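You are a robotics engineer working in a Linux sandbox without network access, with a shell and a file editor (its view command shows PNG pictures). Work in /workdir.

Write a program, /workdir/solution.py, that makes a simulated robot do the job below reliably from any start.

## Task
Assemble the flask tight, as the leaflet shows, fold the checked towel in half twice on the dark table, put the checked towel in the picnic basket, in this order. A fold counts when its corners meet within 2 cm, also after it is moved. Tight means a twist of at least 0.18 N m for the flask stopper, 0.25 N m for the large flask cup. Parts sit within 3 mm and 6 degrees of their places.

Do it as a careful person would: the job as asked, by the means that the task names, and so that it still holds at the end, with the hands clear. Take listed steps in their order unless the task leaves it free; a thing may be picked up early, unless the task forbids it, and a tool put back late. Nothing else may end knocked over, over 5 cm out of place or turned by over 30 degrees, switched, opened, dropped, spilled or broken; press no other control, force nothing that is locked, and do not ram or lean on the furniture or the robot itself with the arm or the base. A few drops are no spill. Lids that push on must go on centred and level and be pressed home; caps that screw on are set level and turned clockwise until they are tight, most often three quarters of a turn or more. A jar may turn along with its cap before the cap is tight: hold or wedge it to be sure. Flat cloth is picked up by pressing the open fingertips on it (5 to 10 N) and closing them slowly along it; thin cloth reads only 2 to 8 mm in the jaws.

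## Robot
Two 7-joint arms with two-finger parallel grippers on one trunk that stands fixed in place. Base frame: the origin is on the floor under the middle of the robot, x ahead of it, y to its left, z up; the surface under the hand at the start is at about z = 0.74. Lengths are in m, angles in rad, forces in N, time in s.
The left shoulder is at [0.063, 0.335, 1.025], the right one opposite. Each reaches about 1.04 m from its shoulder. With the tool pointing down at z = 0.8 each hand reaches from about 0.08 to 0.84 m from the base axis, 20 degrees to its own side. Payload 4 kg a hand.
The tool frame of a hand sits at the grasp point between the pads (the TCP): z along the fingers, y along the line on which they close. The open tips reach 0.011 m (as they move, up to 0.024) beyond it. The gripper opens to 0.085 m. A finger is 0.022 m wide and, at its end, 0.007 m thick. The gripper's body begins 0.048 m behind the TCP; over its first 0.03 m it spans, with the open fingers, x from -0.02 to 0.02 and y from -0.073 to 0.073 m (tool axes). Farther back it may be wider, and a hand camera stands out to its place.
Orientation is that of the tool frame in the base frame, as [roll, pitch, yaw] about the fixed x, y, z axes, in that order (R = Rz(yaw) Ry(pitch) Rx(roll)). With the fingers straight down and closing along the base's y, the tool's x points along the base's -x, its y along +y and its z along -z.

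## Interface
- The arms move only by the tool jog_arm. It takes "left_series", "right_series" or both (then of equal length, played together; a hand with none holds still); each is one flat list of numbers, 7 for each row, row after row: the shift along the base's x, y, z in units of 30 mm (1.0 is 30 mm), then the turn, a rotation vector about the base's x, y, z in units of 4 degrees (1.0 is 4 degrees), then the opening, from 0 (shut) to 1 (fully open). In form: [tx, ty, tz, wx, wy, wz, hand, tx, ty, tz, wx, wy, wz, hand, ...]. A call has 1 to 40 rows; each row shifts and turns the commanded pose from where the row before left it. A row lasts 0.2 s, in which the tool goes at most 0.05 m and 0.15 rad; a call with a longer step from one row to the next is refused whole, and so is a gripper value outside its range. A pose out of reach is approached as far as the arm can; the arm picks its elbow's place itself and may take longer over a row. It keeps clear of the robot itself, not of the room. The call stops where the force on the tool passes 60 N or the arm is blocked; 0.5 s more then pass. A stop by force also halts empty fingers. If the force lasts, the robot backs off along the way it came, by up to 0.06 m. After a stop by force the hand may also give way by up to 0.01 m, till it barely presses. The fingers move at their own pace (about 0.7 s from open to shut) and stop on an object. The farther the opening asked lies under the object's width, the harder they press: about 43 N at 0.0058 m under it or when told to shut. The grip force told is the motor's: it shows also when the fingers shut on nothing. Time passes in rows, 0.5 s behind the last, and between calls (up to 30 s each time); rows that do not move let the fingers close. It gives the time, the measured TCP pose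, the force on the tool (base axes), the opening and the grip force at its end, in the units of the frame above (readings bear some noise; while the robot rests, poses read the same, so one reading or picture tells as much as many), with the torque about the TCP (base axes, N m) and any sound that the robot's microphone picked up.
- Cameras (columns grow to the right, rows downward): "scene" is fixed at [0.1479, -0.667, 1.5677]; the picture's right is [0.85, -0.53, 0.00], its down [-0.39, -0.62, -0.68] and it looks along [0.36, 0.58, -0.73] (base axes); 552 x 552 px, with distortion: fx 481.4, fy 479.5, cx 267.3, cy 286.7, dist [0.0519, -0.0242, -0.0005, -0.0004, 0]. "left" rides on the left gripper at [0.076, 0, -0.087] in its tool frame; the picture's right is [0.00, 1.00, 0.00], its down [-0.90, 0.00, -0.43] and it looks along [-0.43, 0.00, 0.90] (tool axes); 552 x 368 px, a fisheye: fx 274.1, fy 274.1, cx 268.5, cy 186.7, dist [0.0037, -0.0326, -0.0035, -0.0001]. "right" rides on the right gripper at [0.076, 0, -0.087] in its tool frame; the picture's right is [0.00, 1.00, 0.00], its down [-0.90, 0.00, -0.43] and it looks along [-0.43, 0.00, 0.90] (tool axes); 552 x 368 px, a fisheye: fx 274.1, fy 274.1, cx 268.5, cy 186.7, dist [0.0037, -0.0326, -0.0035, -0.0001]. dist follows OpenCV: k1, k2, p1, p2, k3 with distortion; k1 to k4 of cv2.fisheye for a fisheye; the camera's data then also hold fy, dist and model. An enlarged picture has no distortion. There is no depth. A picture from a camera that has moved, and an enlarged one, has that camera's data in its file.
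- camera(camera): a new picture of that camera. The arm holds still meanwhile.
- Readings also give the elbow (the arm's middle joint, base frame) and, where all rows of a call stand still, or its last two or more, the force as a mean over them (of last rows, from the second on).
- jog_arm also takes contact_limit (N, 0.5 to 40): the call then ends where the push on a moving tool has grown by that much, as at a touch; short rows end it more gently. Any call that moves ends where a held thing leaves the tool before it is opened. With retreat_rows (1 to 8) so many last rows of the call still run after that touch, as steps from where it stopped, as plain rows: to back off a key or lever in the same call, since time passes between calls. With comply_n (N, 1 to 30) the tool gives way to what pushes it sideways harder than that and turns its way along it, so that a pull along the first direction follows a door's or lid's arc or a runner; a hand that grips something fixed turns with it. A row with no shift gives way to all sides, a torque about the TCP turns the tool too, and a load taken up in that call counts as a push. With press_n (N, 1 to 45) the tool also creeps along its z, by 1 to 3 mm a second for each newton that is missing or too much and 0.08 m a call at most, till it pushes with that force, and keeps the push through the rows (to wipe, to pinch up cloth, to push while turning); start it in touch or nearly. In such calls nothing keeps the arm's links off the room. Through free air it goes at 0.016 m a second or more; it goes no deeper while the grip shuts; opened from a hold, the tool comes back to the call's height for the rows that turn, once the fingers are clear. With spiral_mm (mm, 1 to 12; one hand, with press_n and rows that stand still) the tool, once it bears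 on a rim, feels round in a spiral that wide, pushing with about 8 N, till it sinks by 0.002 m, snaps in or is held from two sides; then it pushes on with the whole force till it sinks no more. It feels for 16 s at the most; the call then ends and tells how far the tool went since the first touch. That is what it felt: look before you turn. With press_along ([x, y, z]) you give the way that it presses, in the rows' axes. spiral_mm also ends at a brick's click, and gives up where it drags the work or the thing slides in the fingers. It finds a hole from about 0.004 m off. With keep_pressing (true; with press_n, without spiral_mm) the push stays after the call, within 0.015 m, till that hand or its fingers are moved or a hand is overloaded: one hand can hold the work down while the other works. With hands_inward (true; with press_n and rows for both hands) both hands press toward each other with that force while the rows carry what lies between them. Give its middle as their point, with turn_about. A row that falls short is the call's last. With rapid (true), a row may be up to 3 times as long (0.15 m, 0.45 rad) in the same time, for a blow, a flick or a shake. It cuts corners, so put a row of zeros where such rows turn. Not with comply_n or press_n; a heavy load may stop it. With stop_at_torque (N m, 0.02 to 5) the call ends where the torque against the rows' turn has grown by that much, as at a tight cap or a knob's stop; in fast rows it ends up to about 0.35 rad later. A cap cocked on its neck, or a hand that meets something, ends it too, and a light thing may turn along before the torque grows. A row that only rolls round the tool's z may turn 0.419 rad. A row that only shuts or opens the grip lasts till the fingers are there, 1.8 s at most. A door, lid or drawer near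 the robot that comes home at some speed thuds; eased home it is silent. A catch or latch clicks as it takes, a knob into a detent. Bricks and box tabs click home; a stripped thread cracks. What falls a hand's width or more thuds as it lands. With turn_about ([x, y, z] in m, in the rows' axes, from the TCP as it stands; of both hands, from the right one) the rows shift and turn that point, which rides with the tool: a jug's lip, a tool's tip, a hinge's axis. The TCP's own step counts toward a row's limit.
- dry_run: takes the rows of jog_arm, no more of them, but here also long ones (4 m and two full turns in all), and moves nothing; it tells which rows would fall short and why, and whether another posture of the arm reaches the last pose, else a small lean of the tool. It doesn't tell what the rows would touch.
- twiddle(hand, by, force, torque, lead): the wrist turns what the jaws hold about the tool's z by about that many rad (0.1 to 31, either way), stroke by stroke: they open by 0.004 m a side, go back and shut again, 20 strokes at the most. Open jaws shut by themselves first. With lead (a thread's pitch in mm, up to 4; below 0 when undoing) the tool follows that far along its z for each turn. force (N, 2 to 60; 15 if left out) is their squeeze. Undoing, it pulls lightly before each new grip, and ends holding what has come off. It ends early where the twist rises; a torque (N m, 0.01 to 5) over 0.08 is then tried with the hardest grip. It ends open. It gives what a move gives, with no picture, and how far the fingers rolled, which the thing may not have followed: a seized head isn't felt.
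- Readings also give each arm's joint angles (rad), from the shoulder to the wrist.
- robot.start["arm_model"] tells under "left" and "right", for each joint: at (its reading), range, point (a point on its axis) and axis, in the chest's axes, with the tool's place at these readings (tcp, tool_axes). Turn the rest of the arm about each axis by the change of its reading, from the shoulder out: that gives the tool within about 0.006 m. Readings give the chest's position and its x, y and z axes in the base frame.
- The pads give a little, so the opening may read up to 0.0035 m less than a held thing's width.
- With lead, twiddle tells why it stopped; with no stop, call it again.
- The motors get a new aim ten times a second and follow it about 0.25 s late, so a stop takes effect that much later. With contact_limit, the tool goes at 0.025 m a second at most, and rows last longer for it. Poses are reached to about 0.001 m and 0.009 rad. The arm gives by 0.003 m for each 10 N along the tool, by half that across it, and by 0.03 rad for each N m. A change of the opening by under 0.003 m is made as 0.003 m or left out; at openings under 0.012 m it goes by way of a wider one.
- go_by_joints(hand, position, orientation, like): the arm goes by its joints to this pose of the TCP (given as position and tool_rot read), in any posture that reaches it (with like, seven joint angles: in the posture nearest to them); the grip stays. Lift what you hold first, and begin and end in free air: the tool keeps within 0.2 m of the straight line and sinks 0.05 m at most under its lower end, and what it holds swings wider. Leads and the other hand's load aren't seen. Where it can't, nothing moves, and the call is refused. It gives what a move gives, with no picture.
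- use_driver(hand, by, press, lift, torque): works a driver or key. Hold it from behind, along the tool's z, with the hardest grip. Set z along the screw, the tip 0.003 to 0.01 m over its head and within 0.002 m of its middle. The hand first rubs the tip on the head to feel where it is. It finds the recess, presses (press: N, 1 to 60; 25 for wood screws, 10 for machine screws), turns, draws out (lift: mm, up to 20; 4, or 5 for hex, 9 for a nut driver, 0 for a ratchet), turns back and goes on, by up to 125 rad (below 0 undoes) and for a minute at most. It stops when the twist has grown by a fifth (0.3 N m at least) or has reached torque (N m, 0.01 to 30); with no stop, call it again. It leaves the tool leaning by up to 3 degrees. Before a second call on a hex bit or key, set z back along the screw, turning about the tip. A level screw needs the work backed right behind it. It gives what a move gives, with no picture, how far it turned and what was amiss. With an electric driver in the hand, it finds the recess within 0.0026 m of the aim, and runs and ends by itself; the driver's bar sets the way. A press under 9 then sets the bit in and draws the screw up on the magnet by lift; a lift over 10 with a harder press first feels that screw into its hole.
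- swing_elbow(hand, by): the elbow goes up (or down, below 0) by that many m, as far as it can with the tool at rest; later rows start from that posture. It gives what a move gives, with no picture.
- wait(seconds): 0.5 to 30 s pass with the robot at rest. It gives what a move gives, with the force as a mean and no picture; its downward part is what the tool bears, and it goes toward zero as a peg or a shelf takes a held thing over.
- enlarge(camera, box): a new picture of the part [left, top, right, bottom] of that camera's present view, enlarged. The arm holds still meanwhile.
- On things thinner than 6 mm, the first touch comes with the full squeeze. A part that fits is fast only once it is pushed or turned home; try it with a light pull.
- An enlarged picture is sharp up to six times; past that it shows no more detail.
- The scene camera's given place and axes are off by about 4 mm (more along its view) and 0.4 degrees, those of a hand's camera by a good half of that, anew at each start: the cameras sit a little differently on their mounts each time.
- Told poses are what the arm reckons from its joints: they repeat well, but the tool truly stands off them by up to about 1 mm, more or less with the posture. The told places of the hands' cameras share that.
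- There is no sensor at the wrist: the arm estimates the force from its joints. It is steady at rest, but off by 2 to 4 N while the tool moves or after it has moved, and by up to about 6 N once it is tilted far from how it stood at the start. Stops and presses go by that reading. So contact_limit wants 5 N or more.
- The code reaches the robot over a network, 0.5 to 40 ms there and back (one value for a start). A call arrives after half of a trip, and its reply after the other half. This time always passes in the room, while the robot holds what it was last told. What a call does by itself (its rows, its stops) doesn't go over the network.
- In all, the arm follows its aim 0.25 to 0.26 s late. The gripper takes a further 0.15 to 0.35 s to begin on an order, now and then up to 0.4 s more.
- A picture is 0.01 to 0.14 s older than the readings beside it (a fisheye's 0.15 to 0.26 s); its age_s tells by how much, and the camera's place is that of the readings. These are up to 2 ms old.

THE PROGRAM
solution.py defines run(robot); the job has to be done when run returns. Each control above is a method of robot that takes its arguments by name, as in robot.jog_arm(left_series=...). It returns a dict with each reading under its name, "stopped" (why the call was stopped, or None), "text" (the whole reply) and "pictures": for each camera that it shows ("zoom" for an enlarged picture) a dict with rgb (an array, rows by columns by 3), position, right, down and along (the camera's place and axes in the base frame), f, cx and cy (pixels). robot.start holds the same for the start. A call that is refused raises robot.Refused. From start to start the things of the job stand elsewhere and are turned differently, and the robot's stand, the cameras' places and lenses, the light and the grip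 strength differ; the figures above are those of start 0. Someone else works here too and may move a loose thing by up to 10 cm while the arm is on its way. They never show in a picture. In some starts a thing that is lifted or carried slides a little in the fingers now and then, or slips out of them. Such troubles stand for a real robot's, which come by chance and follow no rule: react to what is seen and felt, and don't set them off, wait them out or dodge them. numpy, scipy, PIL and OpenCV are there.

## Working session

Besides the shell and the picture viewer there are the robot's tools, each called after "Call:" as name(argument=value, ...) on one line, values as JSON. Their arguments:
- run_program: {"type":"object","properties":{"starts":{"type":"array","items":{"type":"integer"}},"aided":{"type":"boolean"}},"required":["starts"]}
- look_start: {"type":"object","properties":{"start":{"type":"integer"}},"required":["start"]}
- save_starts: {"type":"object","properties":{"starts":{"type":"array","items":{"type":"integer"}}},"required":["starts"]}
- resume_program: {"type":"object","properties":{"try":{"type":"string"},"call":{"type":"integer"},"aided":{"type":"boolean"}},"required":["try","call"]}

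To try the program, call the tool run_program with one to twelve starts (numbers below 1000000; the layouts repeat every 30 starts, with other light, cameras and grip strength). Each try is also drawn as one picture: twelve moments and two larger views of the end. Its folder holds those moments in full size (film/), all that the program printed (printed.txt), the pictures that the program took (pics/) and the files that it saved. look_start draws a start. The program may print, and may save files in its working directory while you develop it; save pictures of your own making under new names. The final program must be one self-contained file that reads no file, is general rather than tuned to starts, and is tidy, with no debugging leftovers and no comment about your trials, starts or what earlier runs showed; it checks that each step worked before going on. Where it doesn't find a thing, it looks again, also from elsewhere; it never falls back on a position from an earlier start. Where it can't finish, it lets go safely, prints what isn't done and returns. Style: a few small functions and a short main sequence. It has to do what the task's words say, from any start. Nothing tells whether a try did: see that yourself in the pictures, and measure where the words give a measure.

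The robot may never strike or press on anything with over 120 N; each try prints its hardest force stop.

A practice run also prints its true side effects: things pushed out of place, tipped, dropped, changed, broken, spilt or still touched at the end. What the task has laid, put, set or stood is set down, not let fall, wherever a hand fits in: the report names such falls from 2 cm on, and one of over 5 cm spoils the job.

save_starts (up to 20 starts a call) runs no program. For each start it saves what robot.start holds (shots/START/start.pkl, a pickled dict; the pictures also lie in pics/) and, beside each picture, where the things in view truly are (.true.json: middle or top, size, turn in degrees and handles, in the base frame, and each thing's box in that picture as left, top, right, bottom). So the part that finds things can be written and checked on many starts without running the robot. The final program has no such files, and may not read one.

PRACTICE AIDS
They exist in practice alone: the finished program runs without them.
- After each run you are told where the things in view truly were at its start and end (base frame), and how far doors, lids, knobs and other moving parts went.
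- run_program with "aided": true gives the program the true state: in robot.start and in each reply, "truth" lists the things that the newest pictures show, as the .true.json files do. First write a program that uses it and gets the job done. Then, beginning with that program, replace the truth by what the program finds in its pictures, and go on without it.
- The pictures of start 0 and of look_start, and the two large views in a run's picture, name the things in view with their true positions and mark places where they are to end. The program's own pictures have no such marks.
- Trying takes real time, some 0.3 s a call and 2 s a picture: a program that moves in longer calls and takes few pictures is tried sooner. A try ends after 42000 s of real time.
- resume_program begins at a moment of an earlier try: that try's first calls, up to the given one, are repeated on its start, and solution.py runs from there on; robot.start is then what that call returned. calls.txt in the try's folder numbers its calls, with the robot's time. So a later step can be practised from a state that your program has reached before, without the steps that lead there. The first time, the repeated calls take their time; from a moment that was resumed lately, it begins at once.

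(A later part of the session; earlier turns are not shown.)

```bash
cd /workdir && cat src/a_core.py src/c_table.py
```

```text
"""Assemble the tea flask, fold the checked towel twice and lay it in the picnic basket."""
import itertools
from collections import namedtuple
from contextlib import suppress

import cv2
import numpy as np
from scipy import ndimage, optimize
from scipy.spatial.transform import Rotation

TABLE = 0.74                                # height of the table top
STAND = 0.16                                # how far the robot's own stand reaches ahead
JAWS = 0.085                                # widest opening
LENS = np.array([0.076, 0.0, -0.087])       # hand camera in the tool frame
PALM = 0.047                                # from the TCP back to the gripper's body
UPPER, FORE = 0.421, 0.314                  # lengths of upper arm and forearm
UP = np.array([0.0, 0.0, 1.0])
FLIP = np.diag([1.0, -1.0, -1.0])


class Failure(Exception):
    """A step could not be done."""


class Mishap(Failure):
    """A step went wrong, but is worth another try."""


# ---------------------------------------------------------------- geometry

def at(xy, height):
    """The point that lies so high above the table."""
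    return np.array([xy[0], xy[1], TABLE + height])


def heading(angle):
    return np.array([np.cos(angle), np.sin(angle)])


def bearing(vector):
    return np.arctan2(vector[1], vector[0])


def wrap(angle):
    return (angle + np.pi) % (2 * np.pi) - np.pi


def length(vector):
    return np.linalg.norm(vector, axis=-1)


def unit(vector):
    return vector / length(vector)


def tool_axes(attitude):
    """Tool frame for (yaw, pitch, roll). At zero it points down with its camera on the +x side;
    pitch swings the fingertips toward the camera's side, roll swings them to the left of it."""
    yaw, pitch, roll = attitude
    return Rotation.from_euler("ZYX", [yaw, -pitch, roll]).as_matrix() @ FLIP


def tip_reach(width):
    """How far the fingertips stand beyond the TCP at this opening."""
    return np.sqrt(0.0575 ** 2 - (width / 2 - 0.0052) ** 2) - 0.0333


# ---------------------------------------------------------------- arms

class Arm:
    """One arm with its gripper and camera; both arms share one dict of readings."""

    def __init__(self, robot, side, readings):
        self.robot, self.side, self.readings = robot, side, readings
        self.winding = -1 if side == "left" else 1
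        self.shoulder = np.array([0.06, -0.33 * self.winding, 1.025])
        self.width = min(self.opening, JAWS)
        self.lens_error = np.zeros(3)
        self.load = self.wood = None
        self.lens = self.picture()
        self.lens_axes = {name: self.axes.T @ self.lens[name] for name in ("right", "down", "along")}
        self.resync()

    def read(self, name):
        return np.array(self.readings[f"{self.side}_{name}"])

    @property
    def position(self):
        return self.read("position")

    @property
    def axes(self):
        return Rotation.from_euler("xyz", self.read("tool_rot")).as_matrix()

    @property
    def opening(self):
        return float(self.read("opening"))

    @property
    def clock(self):
        return self.readings["clock"]

    def call(self, control, **arguments):
        try:
            reply = getattr(self.robot, control)(**arguments)
        except self.robot.Refused as refusal:
            log("REFUSED", control, str(refusal)[:200])
            raise Mishap(f"{control} was refused: {refusal}") from refusal
        self.readings.update(reply)
        return reply

    def resync(self):
        """Take the measured pose as the commanded one, with the yaw wound as the last joint is."""
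        yaw, pitch, roll = Rotation.from_matrix(self.axes @ FLIP).as_euler("ZYX")
        wrist = self.position - 0.31 * self.axes[:, 2]
        wound = bearing(wrist - self.read("elbow")) + self.winding * self.read("joint angles")[6]
        self.aim = self.position
        self.attitude = np.array([wound + wrap(yaw - wound), -pitch, roll])

    def posture(self, position, attitude, margin=0.0):
        """The joint angles for a pose with the elbow straight up, or None if it is too near or too far."""
        axes = tool_axes(attitude)
        span = position - 0.31 * axes[:, 2] - self.shoulder
        reach = length(span)
        if not 0.245 + margin < reach < 0.735 - margin:
            return None
        lean = np.arccos(span[2] / reach) - np.arccos((reach ** 2 + UPPER ** 2 - FORE ** 2) / (2 * UPPER * reach))
        bend = np.arccos((reach ** 2 - UPPER ** 2 - FORE ** 2) / (2 * UPPER * FORE))
        forearm = Rotation.from_euler("ZY", [bearing(span), lean + bend])
        roll, flex, spin = (forearm.inv() * Rotation.from_matrix(axes @ np.diag([-1, -1, 1]))).as_euler("ZYZ")
        if abs(roll) > np.pi / 2:
            roll, flex, spin = wrap(roll + np.pi), -flex, wrap(spin + np.pi)
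        return np.array([bearing(span) * self.winding, lean, 0, bend, -roll * self.winding, flex, -spin * self.winding])

    def reaches(self, position, attitude, margin=0.015):
        """Whether the arm gets to this pose with some play left in its joints."""
        joints = self.posture(position, attitude, margin)
        return joints is not None and abs(joints[5]) < 1.95 and abs(attitude[0] - joints[0] * self.winding) < 2.7

    def swing(self, position, attitude):
        """Go by the joints to a pose in free air, or just above it, ending with the elbow up; True if that worked."""
        for goal in (position + rise * UP for rise in (0, 0.02, 0.04) if self.reaches(position + rise * UP, attitude, 0)):
            try:
                reply = self.call("go_by_joints", hand=self.side, position=goal.tolist(), like=self.posture(goal, attitude).tolist(),
                                  orientation=Rotation.from_matrix(tool_axes(attitude)).as_euler("xyz").tolist())
            except Mishap:
                continue
            self.aim, self.attitude = goal, np.array(attitude)
            if reply["stopped"]:
                self.resync()
            return not reply["stopped"]
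        return False

    def rows(self, poses, widths=None):
        """Rows of jog_arm that lead through these (position, attitude) poses."""
        rows, here, axes = [], self.aim, tool_axes(self.attitude)
        for (position, attitude), width in zip(poses, widths or [self.width] * len(poses)):
            turned = tool_axes(attitude)
            turn = Rotation.from_matrix(turned @ axes.T).as_rotvec(degrees=True)
            rows += [*(position - here) / 0.03, *turn / 4, width / JAWS]
            here, axes = position, turned
        return [float(value) for value in rows]

    def line(self, position=None, attitude=None, step=0.04, count=None, start=None):
        """Evenly spaced poses from the present (or the given) pose to another."""
        here, held = start or (self.aim, self.attitude)
        position = here if position is None else np.asarray(position, float)
        attitude = held if attitude is None else np.asarray(attitude, float)
        count = count or int(max(length(position - here) / step, np.abs(attitude - held).sum() / 0.14)) + 1
        return [(here + (position - here) * k / count, held + (attitude - held) * k / count)
                for k in range(1, count + 1)]

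    def go(self, position=None, attitude=None, step=0.04, pause=0, **options):
        poses = self.line(position, attitude, step)
        return play({self: poses + poses[-1:] * pause}, **options)

    def grip(self, width):
        self.width = float(np.clip(width, 0, JAWS))
        return self.go()

    def settle(self, position, attitude):
        """Go to a pose and trim away what the joints' friction leaves over."""
        self.go(position, attitude, pause=1)
        for _ in range(4):
            miss = position - self.position
            lean = Rotation.from_matrix(tool_axes(attitude) @ self.axes.T).as_rotvec()
            if length(miss[:2]) < 0.0004 and length(lean[:2]) < 0.005:
                break
            row = [*0.7 * miss / 0.03, *0.5 * np.degrees(lean) / 4, self.width / JAWS]
            self.call("jog_arm", **{f"{self.side}_series": [float(value) for value in row]})

    def corrected(self, view):
        return dict(view, position=view["position"] - self.axes @ self.lens_error)

    def picture(self):
        return self.corrected(self.call("camera", camera=self.side)["pictures"][self.side])

    def close_up(self, centre, radius):
        """An enlarged picture of the level disc around this point."""
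        camera = dict(self.lens, position=self.position + self.axes @ LENS,
                      **{name: self.axes @ axis for name, axis in self.lens_axes.items()})
        outline = project(camera, centre + radius * SPOKES)
        box = np.clip([outline.min(0), outline.max(0)], 0, camera["rgb"].shape[1::-1]).ravel()
        return self.corrected(self.call("enlarge", camera=self.side, box=[int(v) for v in box])["pictures"]["zoom"])


def play(paths, **options):
    """Move one arm or both through their poses; True if all of them were reached."""
    count = max(map(len, paths.values()))
    paths = {arm: poses + poses[-1:] * (count - len(poses)) for arm, poses in paths.items()}
    for first in range(0, count, 40):
        part = {arm: poses[first:first + 40] for arm, poses in paths.items()}
        series = {f"{arm.side}_series": arm.rows(poses) for arm, poses in part.items()}
        reply = next(iter(paths)).call("jog_arm", **series, **options)
        arrived = not reply["stopped"] and "out of reach" not in reply["text"]
        for arm, poses in part.items():
            arm.aim, arm.attitude = poses[-1]
            if not arrived or "press_n" in options:
                arm.resync()
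        if not arrived:
            return False
    return True


# ---------------------------------------------------------------- pictures

SPOKES = np.array([[*heading(angle), 0] for angle in np.linspace(0, 2 * np.pi, 72, endpoint=False)])


def project(camera, points):
    """Pixel (column, row) of base-frame points."""
    offset = np.asarray(points) - camera["position"]
    x, y, z = (offset @ camera[name] for name in ("right", "down", "along"))
    if camera.get("model") == "fisheye":
        off_axis = np.hypot(x, y) + 1e-9
        angle = np.arctan2(off_axis, z)
        scale = angle * np.polyval([*camera["dist"][::-1], 1], angle ** 2) / off_axis
    else:
        scale = 1 / np.maximum(z, 1e-6)
    return np.stack([camera["cx"] + camera["f"] * x * scale,
                     camera["cy"] + camera.get("fy", camera["f"]) * y * scale], -1)


def sample(camera, points, image=None):
    """What the picture (or an image of the same view) shows at a 2-d array of points."""
    image = camera["rgb"] if image is None else image
    pixels = project(camera, points).astype(np.float32)
    return cv2.remap(image.astype(np.float32), pixels, None, cv2.INTER_LINEAR, borderMode=cv2.BORDER_REPLICATE)


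def rim_contrast(camera, centre, radii):
    """For each radius, how strongly the colour changes across that circle, all the way round."""
    polar = np.sqrt(sample(camera, centre + SPOKES[:, None] * radii[:, None]))
    return length(np.gradient(cv2.GaussianBlur(polar, (7, 1), 1.3), axis=1).mean(0))


def fit_rims(camera, guess, rims, span=0.006):
    """Centre of the level concentric rims near the guess, and how clear they are."""
    def contrast(shift, pitch):
        radii = np.arange(min(rims) - 0.0012, max(rims) + 0.0012, pitch)
        profile = rim_contrast(camera, guess + np.append(shift, 0) / 1000, radii)
        return sum(profile[np.abs(radii - rim) < 0.0007].max() for rim in rims)

    steps = np.arange(-span, span + 1e-6, 0.001) * 1000
    rough = max((np.array([x, y]) for x in steps for y in steps), key=lambda shift: contrast(shift, 0.0004))
    simplex = rough + [[0, 0], [0.5, 0], [0, 0.5]]
    best = optimize.minimize(lambda shift: -contrast(shift, 0.0001), rough, method="Nelder-Mead",
                             options={"initial_simplex": simplex, "xatol": 0.02, "fatol": 1e-3})
    return guess + np.append(best.x, 0) / 1000, -best.fun


# ---------------------------------------------------------------- the table

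# tilt: from upright, or None if that is not known; toward: the bearing to which a tilted thing's top points
Thing = namedtuple("Thing", "xy part tilt toward", defaults=(0, 0))
BASKET = (0.29, 0.205, 0.055)               # its length, width and height


def thing_axis(thing):
    """A thing's part, its place, and its axis as seen from above."""
    return thing.part, thing.xy, np.sin(thing.tilt or 0) * heading(thing.toward)


def front_edge(views, about, ys):
    """Where the table's near edge runs, given roughly that and the ys of its bare cells."""
    grid = Grid((about - 0.03, np.percentile(ys, 20)), (about + 0.03, np.percentile(ys, 80)), 0.002)
    woodiness = np.median(blend(views, grid.level(0)) @ [1, 3, 0], 1)
    return grid.xy[np.argmax(np.gradient(ndimage.gaussian_filter1d(woodiness, 1))), 0, 0]


class Table:
    """What stands where: the top's edges, leaflets, low clutter, and loose things as upright cylinders."""

    def __init__(self, views):
        self.grid = grid = Grid((0.1, -1.1), (1.05, 0.95), 0.005)
        points, x = grid.level(0), grid.xy[..., 0]
        seen = np.array([in_view(view, points) for view in views])
        light, red, blue = np.moveaxis([tones(sample(view, points), wood_colour(view)) for view in views], -1, 0)
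        wood = seen & (np.abs(light + 0.05) < 0.45) & (np.abs(red + 0.04) < 0.11) & (np.abs(blue - 0.04) < 0.12)
        grey = seen & (red < -0.17) & (blue > 0.12)
        self.bare = morph(wood.sum(0) > 0.25 * seen.sum(0), cv2.MORPH_OPEN, 1)
        top = largest(morph(self.bare, cv2.MORPH_OPEN, 3))
        self.front, self.back = front_edge(views, np.percentile(x[top], 0.2), grid.xy[top][:, 1]), np.percentile(x[top], 99.8)
        self.top = hull(largest(morph(self.bare, cv2.MORPH_OPEN, 1)))
        paper = (grey.sum(0) > 0.5 * seen.sum(0)) & ~self.bare & (x > self.front) & (x < self.back - 0.01)
        self.tall, self.walls, self.basket = np.zeros(grid.shape, bool), np.zeros(grid.shape, bool), None
        for sheet in blobs(morph(morph(paper, cv2.MORPH_CLOSE, 1), cv2.MORPH_OPEN, 3)):
            if sheet.sum() > 150 and x[sheet].max() > self.back - 0.1 and x[sheet].min() > self.front + 0.15:
                self.tall |= hull(sheet)
        self.to_tall, self.things = self.distances(self.tall), {}
        self.parts = {part.name: part for part in (FLASK, *PARTS)}
        edges = blend(views, Grid(grid.low, grid.xy[-1, -1] + 0.001, grid.pitch / 2).level(0.005), edginess)[::2, ::2, 0]
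        busy = (edges > np.median(edges[top]) + 0.9) & (x > self.front + 0.015) & (x < self.back - 0.025)
        self.set_clutter(morph(ndimage.binary_fill_holes(busy), cv2.MORPH_ERODE, 1))

    def distances(self, mask):
        return ndimage.distance_transform_edt(~mask) * self.grid.pitch

    def set_clutter(self, mask):
        self.clutter, self.to_clutter = mask, self.distances(mask | self.tall)

    def set_basket(self, basket):
        """Note where the basket stands; its walls count as clutter."""
        others, self.basket = self.clutter & ~self.walls, basket
        self.walls = self.in_basket(self.grid.xy) & ~self.in_basket(self.grid.xy, 0.012)
        self.set_clutter(others | self.walls)

    def in_basket(self, xy, inset=0.0):
        centre, angle = self.basket
        offsets = (xy - centre) @ np.transpose([heading(angle), heading(angle + np.pi / 2)])
        return np.all(np.abs(offsets) < np.divide(BASKET[:2], 2) - inset, -1)

    def wipe(self, xy, radius):
        """Strike a loose thing's own traces from the clutter."""
        away = length(self.grid.xy - xy)
        labels, _ = ndimage.label(self.clutter)
        for label in set(labels[away < radius]) - {0}:
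            trace = labels == label
            self.set_clutter(self.clutter & ~(trace if away[trace].max() < radius + 0.06 else away < radius + 0.025))

    def holds(self, xy):
        """Whether a thing could stand at these places."""
        return ((self.grid.lookup(1.0 * self.top, xy) > 0.5) & (xy[..., 0] > self.front + 0.01) & (xy[..., 0] < self.back - 0.01)
                & (self.grid.lookup(self.to_tall, xy) > 0.01))

    def apart(self, xy, but=()):
        """How far these places lie from the nearest loose thing's middle."""
        return np.min([np.ones(np.shape(xy)[:-1])] + [length(xy - thing.xy) for name, thing in self.things.items()
                                                      if name not in but], 0)

    def room(self, centres, radii, but=(), slack=0):
        """The least gap between these balls and everything that stands on the table, give or take the slack."""
        xy, height = centres[..., :2], centres[..., 2] - TABLE
        foot = xy - np.multiply.outer(height.clip(0, 0.29), [0.24, 0])        # leaflets lean back
        sides = [(self.grid.lookup(self.to_tall, foot), 0.29), (self.back + 0.03 - xy[..., 0], 9),
                 (self.grid.lookup(self.to_clutter, xy) - slack, 0.075)]
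        for part, middle, axis in (thing_axis(thing) for name, thing in self.things.items() if name not in but):
            along = np.clip((xy - middle) @ axis, -part.height / 2, part.height / 2)
            sides.append((length(xy - middle - np.multiply.outer(along, axis)) - part.radius - slack,
                          max(part.height * (1 - length(axis)), 2 * part.radius * length(axis))))
        gaps = [np.hypot(np.maximum(across, 0), np.maximum(height - top, 0)) for across, top in sides]
        return (np.min(gaps, 0) - radii).min(-1)

    def spots(self, name, near, apart):
        """Free places for a loose thing, best first: so far from the others, and near this place."""
        xy = self.grid.xy[::3, ::3].reshape(-1, 2)
        xy = xy[(xy[:, 0] > self.front + 0.07) & (xy[:, 0] < self.back - 0.05) & self.holds(xy - [0, 0.1])
                & (self.grid.lookup(self.to_clutter, xy) > 0.055)]
        gap = self.apart(xy, [name])
        order = np.argsort(0.1 * length(xy - near) - np.minimum(gap, apart))
        return xy[order][gap[order] > 0.07]


def hand_balls(position, attitude, width, load=None):
    """Balls that cover the hand and its load."""
    pad = width / 2
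    paired = [(0, pad + 0.004, 0.008, 0.012), (0, pad + 0.012, -0.018, 0.015), (0, 0.052, -0.058, 0.022),
              (0.076, 0.02, -0.1, 0.03)]
    balls = paired + [(x, -y, z, radius) for x, y, z, radius in paired]
    balls = np.array(balls + [(0, 0, -z, 0.045) for z in (0.1, 0.15, 0.2, 0.25, 0.31)])
    centres, radii = position + balls[:, :3] @ tool_axes(attitude).T, balls[:, 3]
    if load:
        radius = load.part.radius
        centres, radii = np.vstack([centres, position - UP * (load.hang - radius / 2)]), np.append(radii, radius)
    return centres, radii


def hand_room(table, poses, width, load=None, but=(), slack=0):
    return min(table.room(*hand_balls(*pose, width, load), but, slack) for pose in poses)


def draw_in(arm, position, attitude):
    """The place nearest to this one, at its height, that the arm reaches in this attitude."""
    outward = np.append(heading(bearing(position - 0.31 * tool_axes(attitude)[:, 2] - arm.shoulder)), 0)
    for shift in sorted(np.arange(-0.3, 0.15, 0.01), key=abs):
        if arm.reaches(position + shift * outward, attitude, 0.008):
            return position + shift * outward
    return position


def elbow_astray(arm):
    return abs(arm.read("joint angles")[2]) > 0.3


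def unwind(arm):
    """If an empty arm has strayed from its usual posture, bring it back to that high over the table."""
    if elbow_astray(arm) and not arm.load and arm.width > 0:
        log("UNWIND", arm.side, arm.read("joint angles"))
        attitude = np.array([bearing(arm.aim - arm.shoulder), 0.2, 0])
        arm.swing(draw_in(arm, at(arm.aim, max(arm.aim[2] - TABLE, 0.32)), attitude), attitude)


def travel(arm, table, position, attitude, pause=0):
    """Go up, across and down to a pose, clear of everything on the way; a load is kept as low as that allows."""
    def clear_height(place, held):
        def merit(height):
            pose = draw_in(arm, at(place, height), held), held
            return min(hand_room(table, [pose], arm.width, arm.load, slack=0.025 if arm.load else 0.1), 0.02)

        return max(np.arange(floor, max(floor + 0.01, 0.5), 0.02), key=lambda height: merit(height) - 0.001 * height)

    ends = arm.aim[2] - TABLE, position[2] - TABLE
    floor = max(min(ends), 0.025 + arm.load.hang) if arm.load else max(ends)
    across = [(arm.aim, arm.attitude)] + arm.line([*position[:2], arm.aim[2]], attitude, 0.035)
    heights = ndimage.maximum_filter1d([clear_height(*pose) for pose in across], 3 if arm.load else 999)
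    route = [(draw_in(arm, at(place, height), held), held) for (place, held), height in zip(across, heights)]
    poses = []
    for pose in route + [(position, attitude)]:
        poses += arm.line(*pose, step=0.036 if arm.load else 0.045, start=poses[-1] if poses else None)
    if not play({arm: poses + poses[-1:] * pause}):
        unwind(arm)
        raise Mishap(f"the {arm.side} arm was stopped on its way")


def best_attitude(arm, table, poses_of, width, pitches=(0,), but=(), yaws=np.arange(-3.6, 3.6, 0.15)):
    """(room, attitude) in which the arm reaches all positions of poses_of(attitude) with the most room."""
    choices = []
    for pitch in pitches:
        for yaw in yaws:
            attitude = np.array([yaw, pitch, 0])
            poses = [(position, attitude) for position in poses_of(attitude)]
            if all(arm.reaches(*pose) for pose in poses):
                room = hand_room(table, poses, width, but=but)
                twist = abs(yaw - bearing(poses[0][0] - arm.shoulder))
                choices.append((min(room, 0.025) - 0.002 * twist - 0.03 * abs(pitch), room, attitude))
    return max(choices, key=lambda choice: choice[0])[1:] if choices else (-1, None)


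def rest_pose(arm):
    return np.array([0.42, 1.45 * arm.shoulder[1], 1.12]), np.array([0, 0.1, 0])


def rest(arm, table):
    """Park the arm high up on its own side, with its elbow up."""
    if length(arm.aim - rest_pose(arm)[0]) > 0.001:
        travel(arm, table, *rest_pose(arm))
    if elbow_astray(arm):
        arm.swing(*rest_pose(arm))


def rest_both(arms, table):
    for arm in arms:
        rest(arm, table)


def get_ready(arms):
    """Bring both arms from any start to their resting places."""
    play({arm: arm.line([0.42, arm.aim[1], 1.15]) for arm in arms})
    for arm in arms:
        arm.swing(*rest_pose(arm))


def survey(arms):
    """Hand pictures of the whole table, in three rows."""
    views = []
    for x, pitch, order in [(0.64, 0.5, 1), (0.5, 0.35, -1), (0.43, -0.15, 1)]:
        for sideways in [(0.6, -0.2), (0.4, -0.4), (0.2, -0.6), (0.0, -0.75)][::order]:
            paths = {arm: arm.line([x, y, 1.08], (0, pitch, 0)) for arm, y in zip(arms, sideways)}
            play({arm: poses + poses[-1:] * 3 for arm, poses in paths.items()})
            views += [arm.picture() for arm in arms]
    for index, arm in enumerate(arms):
        arm.wood = np.median([wood_colour(view) for view in views[index::2]], 0)
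    return views


def find_basket(views):
    """The middle of the wicker basket and the bearing of its long side, or None."""
    grid = Grid((0.15, -1.15), (0.95, 0.15), 0.003)
    yellow = -blend(views, grid.level(BASKET[2]))[..., 1:].sum(-1)
    pieces = blobs(morph(cv2.GaussianBlur(yellow, (0, 0), 1.5) > 0.12, cv2.MORPH_OPEN, 8))
    if not pieces:
        return None

    def walls(pose, outset):
        ahead, left = heading(pose[2]), heading(pose[2] + np.pi / 2)
        corners = [pose[:2] + a * (BASKET[0] / 2 + outset) * ahead + b * (BASKET[1] / 2 + outset) * left
                   for a, b in ((1, 1), (1, -1), (-1, -1), (-1, 1), (1, 1))]
        return grid.lookup(yellow, np.linspace(corners[:-1], corners[1:], 40)[3:-3]).mean(0)

    def contrast(pose):
        return walls(pose, -0.005) - walls(pose, 0.005)

    box = grid.places(cv2.boxPoints(cv2.minAreaRect(cv2.findNonZero(pieces[0].astype(np.uint8)))))
    long = max(box[1] - box[0], box[2] - box[1], key=length)
    rough = np.append(box.mean(0), bearing(long * np.sign(long[0])))
    pose = optimize.minimize(lambda pose: -contrast(pose).sum(), rough, method="Nelder-Mead", options={
        "initial_simplex": rough + np.vstack([np.zeros(3), np.diag([0.005, 0.005, 0.03])])}).x
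    log("basket", rough, pose, contrast(pose))
    return (pose[:2], pose[2]) if np.sort(contrast(pose))[1] > 0.05 else None
```

```bash
cd /workdir && ls runs/083_start120 | head -20; ls /tmp/z*.py; python3 /tmp/z3.py 083 2>&1 | cut -c1-220 | head -70
```

```text
calls.txt
corner1.pkl
corner10.pkl
corner11.pkl
corner12.pkl
corner13.pkl
corner14.pkl
corner15.pkl
corner16.pkl
corner17.pkl
corner18.pkl
corner19.pkl
corner2.pkl
corner20.pkl
corner21.pkl
corner22.pkl
corner23.pkl
corner24.pkl
corner25.pkl
corner26.pkl
/tmp/z.py
/tmp/z2.py
/tmp/z3.py
/tmp/z4.py
/tmp/z5.py
/tmp/z6.py
/tmp/z7.py
120.0 k0 n6 362s flat[3,1,4,1] | S[8,2,4,1] 5 2 aim -3.7 | [9,1,3,3] xy 66 G 66 >> second fold don't meet
120.1 k1 n9 365s flat[5,1,17,13] | S[5,1,1,1] 6 7 aim -5.1 | [7,8,1,5] xy 70 G 70 >> second fold don't meet
120.2 k0 n6 230s flat[4,11,25,29] | S[6,12,1,1] 5 11 aim -3.9 | [11,1,4,3] xy 10 G 12 est 17(l14,h12) cl4.3 | [20,6,8,10] xy 94 G 95 >> l folded in the basket
120.3 k1
121.0 k0 n9 480s flat[1,2,3,4] | S[2,4,1,1] 3 3 aim 0.7 | [1,10,2,6] xy 9 G 11 est 16(l16,h8) cl4.9 | [11,18,11,15] xy 12 G 14 >> l folded in the basket
121.1 k1 n13 935s flat[7,16,8,9] | S[8,20,3,4] 7 20 aim 0.4 | [1,26,6,9] xy 34 G 42 est 41(l41,h6) >> second fold don't meet
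121.2 k0
122.0 k1 n7 320s flat[1,1,26,4] | S[5,2,2,1] 8 2 aim -0.3 | [9,4,6,2] xy 12 G 12 est 18(l18,h9) cl14.4 >> he towel's four layers
122.1 k0 n6 257s flat[2,1,1,18] | S[9,3,7,1] 7 2 aim -0.1 | [11,4,8,12] xy 44 G 44 >> second fold don't meet
122.2 k1 n9 475s flat[11,3,21,8] | S[10,7,4,2] 6 7 aim -1.4 | [12,1,4,2] xy 68 G 68 >> second fold don't meet
122.3 k0 n6 217s flat[1,1,9,4] | S[3,1,3,1] 2 21 aim -1.4 | [8,6,8,5] xy 21 G 21 est 24(l24,h5) >> second fold don't meet
125.0 k0 n16 880s flat[2,1,1,1] | S[13,3,10,1] 5 5 aim -2.0 | [16,1,15,1] xy 47 G 49 >> second fold don't meet
125.1 k1 n9 426s flat[1,1,2,17] | S[1,2,1,1] 6 10 aim -1.9 | [10,5,7,6] xy 7 G 8 est 14(l13,h10) cl10.5 >> he towel's four layers
125.2 k0
126.0 k1 n6 396s flat[1,6,4,6] | S[10,10,1,2] 10 9 aim -0.5 | [11,1,6,4] xy 5 G 11 est 16(l11,h13) cl5.1 | [16,6,14,11] xy 9 G 11 est 14(l12,h11) >> done
126.1 k0 n6 273s flat[1,3,21,8] | S[2,3,1,3] 5 4 aim -3.2 | [6,1,4,1] xy 15 G 15 est 14(l12,h10) cl4.8 | [10,6,9,6] xy 8 G 9 est 11(l9,h8) >> done
126.2 k1
127.0 k1 n13 717s flat[1,1,9,17] | S[8,3,6,2] 3 13 aim 1.2 | [9,1,7,5] xy 27 G 27 est 38(l38,h5) >> second fold don't meet
127.1 k0 n6 199s flat[1,0,12,12] | S[3,3,1,2] 3 11 aim -2.5 | [10,13,8,11] xy 30 G 30 est 31(l31,h14) >> second fold don't meet
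127.2 k1 n5 247s flat[1,1,12,19] | S[18,6,12,5] 9 4 aim -3.4 | [21,2,17,2] xy 10 G 21 est 24(l16,h20) >> second fold don't meet
127.3 k0
129.0 k0 n13 653s flat[1,1,16,15] | S[2,3,1,1] 3 10 aim -1.0 | [4,1,3,2] xy 9 G 10 est 19(l16,h14) >> second fold don't meet
129.1 k1 n5 237s flat[1,1,16,16] | S[2,5,1,1] 1 10 aim 0.9 | [4,1,3,2] xy 9 G 10 est 19(l17,h13) >> second fold don't meet
129.2 k0 n6 240s flat[1,1,9,24] | S[3,2,1,1] 4 1 aim 0.9 | [9,5,7,5] xy 11 G 11 est 21(l16,h16) >> second fold don't meet
129.3 k1 n4 142s flat[1,1,13,14] | S[1,3,1,1] 6 8 aim -0.7 | [8,1,8,6] xy 10 G 10 est 20(l19,h12) >> second fold don't meet
129.4 k0
131.0 k1 n17 939s flat[1,16,25,18] | S[3,18,2,5] 3 14 aim -4.3 | [5,1,5,2] xy 11 G 11 est 15(l15,h5) cl4.5 | [6,6,8,6] xy 95 G 95 est 18(l18,h8) >> done
131.1 k0 n8 475s flat[4,1,14,17] | S[10,7,5,4] 5 4 aim -2.4 | [15,1,8,1] xy 16 G 19 est 17(l16,h11) cl6.0 | [30,6,18,7] xy 35 G 35 est 27(l14,h24) >> l folded in the basket
132.0 k0 n10 708s flat[1,14,18,12] | S[2,16,1,1] 2 16 aim -0.5 | [5,1,3,1] xy 8 G 8 est 16(l11,h13) cl4.7 | [12,6,9,7] xy 7 G 7 >> l folded in the basket
132.1 k1 n5 234s flat[3,14,19,14] | S[5,16,1,1] 4 16 aim -1.1 | [8,1,3,2] xy 7 G 7 est 17(l14,h13) cl4.3 | [17,6,9,8] xy 5 G 11 >> l folded in the basket
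132.2 k0
135.0 k1 n8 480s flat[1,1,8,18] | S[3,2,1,1] 5 3 aim -0.4 | [6,1,4,1] xy 11 G 11 est 18(l18,h7) cl11.5 >> he towel's four layers
135.1 k0 n9 388s flat[1,3,20,14] | S[5,12,4,1] 6 11 aim -0.9 | [11,1,7,16] xy 27 G 28 >> second fold don't meet
135.2 k1 n11 596s flat[9,1,11,17] | S[9,7,1,1] 9 8 aim -1.4 | [14,1,3,3] xy 12 G 18 est 22(l11,h20) >> second fold don't meet
142.0 k1 n5 289s flat[0,8,1,1] | S[6,14,4,8] 2 6 aim -1.0 | [7,1,8,1] xy 9 G 10 est 19(l19,h8) >> second fold don't meet
142.1 k0 n5 249s flat[9,8,8,26] | S[10,15,1,1] 9 14 aim -1.6 | [15,1,4,3] xy 5 G 14 est 15(l13,h11) cl14.4 >> he towel's four layers
142.2 k1 n8 348s flat[3,4,11,16] | S[9,8,1,1] 8 10 aim -0.9 | [10,1,3,10] xy 35 G 35 est 37(l37,h4) >> second fold don't meet
142.3 k0
149.0 k0 n13 889s flat[1,2,1,1] | S[7,4,5,1] 2 5 aim 0.6 | [2,16,2,13] xy 16 G 21 >> second fold don't meet
149.1 k1
```

```bash
cd /workdir && for s in 120 121 126 131 132; do echo "== $s"; grep -E "lifted t|in basket t|pushed -2|pushed -3|SUCCESS|zone" runs/083_start$s/log.txt | cut -c1-170; done; head -5 runs/083_start131/calls.txt | cut -c1-200; wc -l runs/083_start131/calls.txt
```

```text
== 120
zone Zone(near=np.float64(0.3700000000000002), far=np.float64(0.7250000000000002), y=np.float64(0.004060873408734511), ground=Ground(mix=(1, -0.5, -1.3), reach=20)) 0.37 
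   pushed -29 t 1982.4 real 6213 [[337,-28,0],[348,-25,-12],[338,-19,-12],[340,-25,-9]] open 0.25 
   lifted t 2015.9 real 6339 [[450,-20,306],[415,29,266],[430,5,299],[439,-8,301]] open 0.06 
   in basket t 2028.0 real 6425 [[635,-318,58],[595,-372,6],[658,-337,36],[655,-325,40]] open 0.24 
== 121
zone Zone(near=np.float64(0.27200000000000013), far=np.float64(0.6270000000000001), y=np.float64(-0.10000000000002779), ground=Ground(mix=(1, -0.5, -1.3), reach=20)) 0.27
   pushed -28 t 1363.9 real 3306 [[253,119,6],[259,125,0],[256,122,1],[249,122,3]] open 0.24 
   lifted t 1391.4 real 3372 [[389,115,300],[361,118,283],[370,121,291],[374,119,300]] open 0.06 
   in basket t 1403.8 real 3450 [[563,-768,47],[589,-774,28],[581,-773,38],[575,-770,47]] open 0.24 
== 126
zone Zone(near=np.float64(0.3200000000000002), far=np.float64(0.6410000000000005), y=0, ground=Ground(mix=(1, -0.5, -1.3), reach=20)) 0.32 0.84 (array([ 0.5882, -0.4536])
   pushed -34 t 1112.7 real 2839 [[298,-47,-14],[294,-46,-9],[291,-47,-2],[305,-49,-15]] open 0.24 
   lifted t 1146.8 real 2947 [[391,-33,302],[397,-35,304],[416,-43,309],[387,40,251]] open 0.06 
   in basket t 1158.8 real 3027 [[673,-392,47],[674,-386,47],[668,-385,51],[685,-395,25]] open 0.23 
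SUCCESS 1188.0 3064
   pushed -32 t 1611.1 real 4491 [[305,-60,-11],[294,-49,-9],[295,-47,-10],[299,-49,-15]] open 0.24 
   lifted t 1647.2 real 4609 [[407,-57,286],[414,-46,302],[413,-44,302],[404,-46,294]] open 0.06 
   in basket t 1659.2 real 4678 [[679,-381,28],[671,-387,48],[671,-388,45],[683,-388,33]] open 0.23 
SUCCESS 1688.5 4714
== 131
zone Zone(near=np.float64(0.3220000000000002), far=np.float64(0.6770000000000002), y=0, ground=Ground(mix=(1, -0.5, -1.3), reach=20)) 0.322 0.84 (array([ 0.5547, -0.4617]
   pushed -23 t 1751.7 real 4568 [[298,-35,-6],[295,-43,-1],[299,-46,1],[304,-42,-10]] open 0.24 
   pushed -33 t 1753.0 real 4577 [[297,-35,-19],[291,-43,-15],[295,-46,-12],[303,-41,-21]] open 0.24 
   lifted t 1779.4 real 4655 [[381,-5,296],[386,-21,303],[390,-19,295],[393,43,257]] open 0.06 
   in basket t 1791.4 real 4747 [[653,-412,44],[650,-397,47],[646,-395,35],[599,-455,6]] open 0.22 
SUCCESS 1821.2 4788
   pushed -3 t 2430.7 real 6931 [[324,-57,1],[319,-45,15],[315,-47,9],[314,-44,-1]] open 0.24 
   pushed -36 t 2432.7 real 6943 [[302,-58,-17],[290,-47,-8],[288,-47,-16],[300,-42,-26]] open 0.24 
   lifted t 2470.9 real 7103 [[378,-36,280],[406,-31,314],[389,-34,300],[388,-18,289]] open 0.06 
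   in basket t 2483.1 real 7181 [[664,-410,9],[643,-422,61],[665,-429,30],[659,-433,18]] open 0.22 
== 132
zone Zone(near=np.float64(0.27200000000000013), far=np.float64(0.6270000000000001), y=np.float64(0.005427457481503972), ground=Ground(mix=(1, -0.5, -1.3), reach=20)) 0.27
   pushed -24 t 1447.8 real 3550 [[255,-71,6],[262,-74,-1],[256,-72,1],[255,-69,2]] open 0.24 
   pushed -32 t 1449.2 real 3557 [[248,-70,-1],[262,-71,-12],[251,-71,-7],[250,-68,-6]] open 0.24 
   lifted t 1475.8 real 3627 [[399,-65,299],[362,-68,275],[386,-70,292],[385,-63,297]] open 0.06 
   in basket t 1487.7 real 3717 [[570,-290,46],[589,-298,14],[582,-291,38],[581,-294,40]] open 0.23 
   pushed -30 t 1882.4 real 4905 [[249,-62,5],[262,-61,-13],[251,-64,-6],[248,-61,-3]] open 0.24 
   lifted t 1908.7 real 4978 [[410,-51,300],[364,-58,277],[386,-62,295],[385,-56,299]] open 0.06 
   in basket t 1920.3 real 5065 [[568,-303,53],[586,-310,12],[585,-301,37],[582,-303,37]] open 0.23 
1 0.0 s camera
2 0.1 s camera
3 0.1 s camera
4 1.4 s jog_arm
5 9.5 s go_by_joints
1294 runs/083_start131/calls.txt
```

```bash
cd /workdir && cat dev/sub.py && grep -n "crimp\|def move\|def persist\|Part = \|^FLASK" src/*.py && grep -nE "F2 laid|GAP|flap|pushed" runs/083_start131/log.txt | head -12 | cut -c1-150 && awk '$2>1715 && $2<1756' runs/083_start131/calls.txt | tr '\n' ';'
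```

```text
def sub(f,a,b,n=1):
    f='/workdir/'+f; s=open(f).read(); assert s.count(a)>=1,(f,a); assert n==0 or s.count(a)==n,(f,a,s.count(a)); open(f,'w').write(s.replace(a,b))
def between(f,a,b,new):
    f='/workdir/'+f; s=open(f).read(); i=s.index(a); j=s.index(b,i+1) if b else len(s); open(f,'w').write(s[:i]+new+s[j:])
src/b_see.py:112:Part = namedtuple("Part", "name radius waist hold hole rim height tone clear seat thread")
src/b_see.py:113:FLASK = Part("tea flask", 0.0303, 0.0234, 0.028, 0.0148, 0.0176, 0.162, (0.55, -0.32, 0.29), 0.27, 0.000, 0)
src/d_flask.py:240:def move(arms, table, name, spots):
src/d_flask.py:268:def persist(arms, table, step, *arguments):
src/f_towel.py:151:    """Stroke the near corners outward if they are turned in, and crimp them so that they don't curl up."""
src/f_towel.py:159:        crimp(arm, table, outline, corner)
245:   F2 laid t 1688.8 real 4459 [[364,-30,2],[362,-38,5],[366,-41,5],[367,-37,1]] open 0.23 
254:   GAP 15.3 level 15.3 L 219.1 W 160.7 miss 3.4 height 5.0
255:    flap 0.037
257:   pushed 33 t 1747.8 real 4546 [[351,-32,2],[349,-41,5],[354,-44,5],[355,-40,1]] open 0.25 
259:   pushed 6 t 1749.7 real 4557 [[325,-34,2],[322,-43,5],[327,-46,5],[328,-42,1]] open 0.24 
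261:   pushed -23 t 1751.7 real 4568 [[298,-35,-6],[295,-43,-1],[299,-46,1],[304,-42,-10]] open 0.24 
263:   pushed -33 t 1753.0 real 4577 [[297,-35,-19],[291,-43,-15],[295,-46,-12],[303,-41,-21]] open 0.24 
277:   GAP 18.2 level 18.2 L 220.6 W 162.2 miss 4.3 height 8.0
278:    flap 0.036
367:   F2 laid t 2373.0 real 6842 [[361,-55,1],[356,-43,15],[352,-45,8],[351,-42,1]] open 0.24 
376:   GAP 17.0 level 16.2 L 220.8 W 156.4 miss 3.6 height 11.0
377:    flap 0.037
886 1715.1 s go_by_joints;887 1718.9 s jog_arm;888 1719.0 s enlarge;889 1721.1 s jog_arm;890 1721.1 s enlarge;891 1723.8 s jog_arm;892 1723.8 s enlarge;893 1726.8 s jog_arm;894 1726.8 s enlarge;895 1731.3 s jog_arm;896 1731.3 s enlarge;897 1735.8 s jog_arm;898 1738.0 s go_by_joints;899 1740.3 s jog_arm;900 1745.8 s jog_arm;901 1745.8 s camera;902 1747.8 s jog_arm;903 1747.8 s camera;904 1747.8 s camera;905 1749.7 s jog_arm;906 1749.8 s camera;907 1749.8 s camera;908 1751.7 s jog_arm;909 1751.7 s camera;910 1751.7 s camera;911 1753.0 s jog_arm;912 1753.1 s camera;913 1753.1 s camera;914 1754.6 s jog_arm;
```

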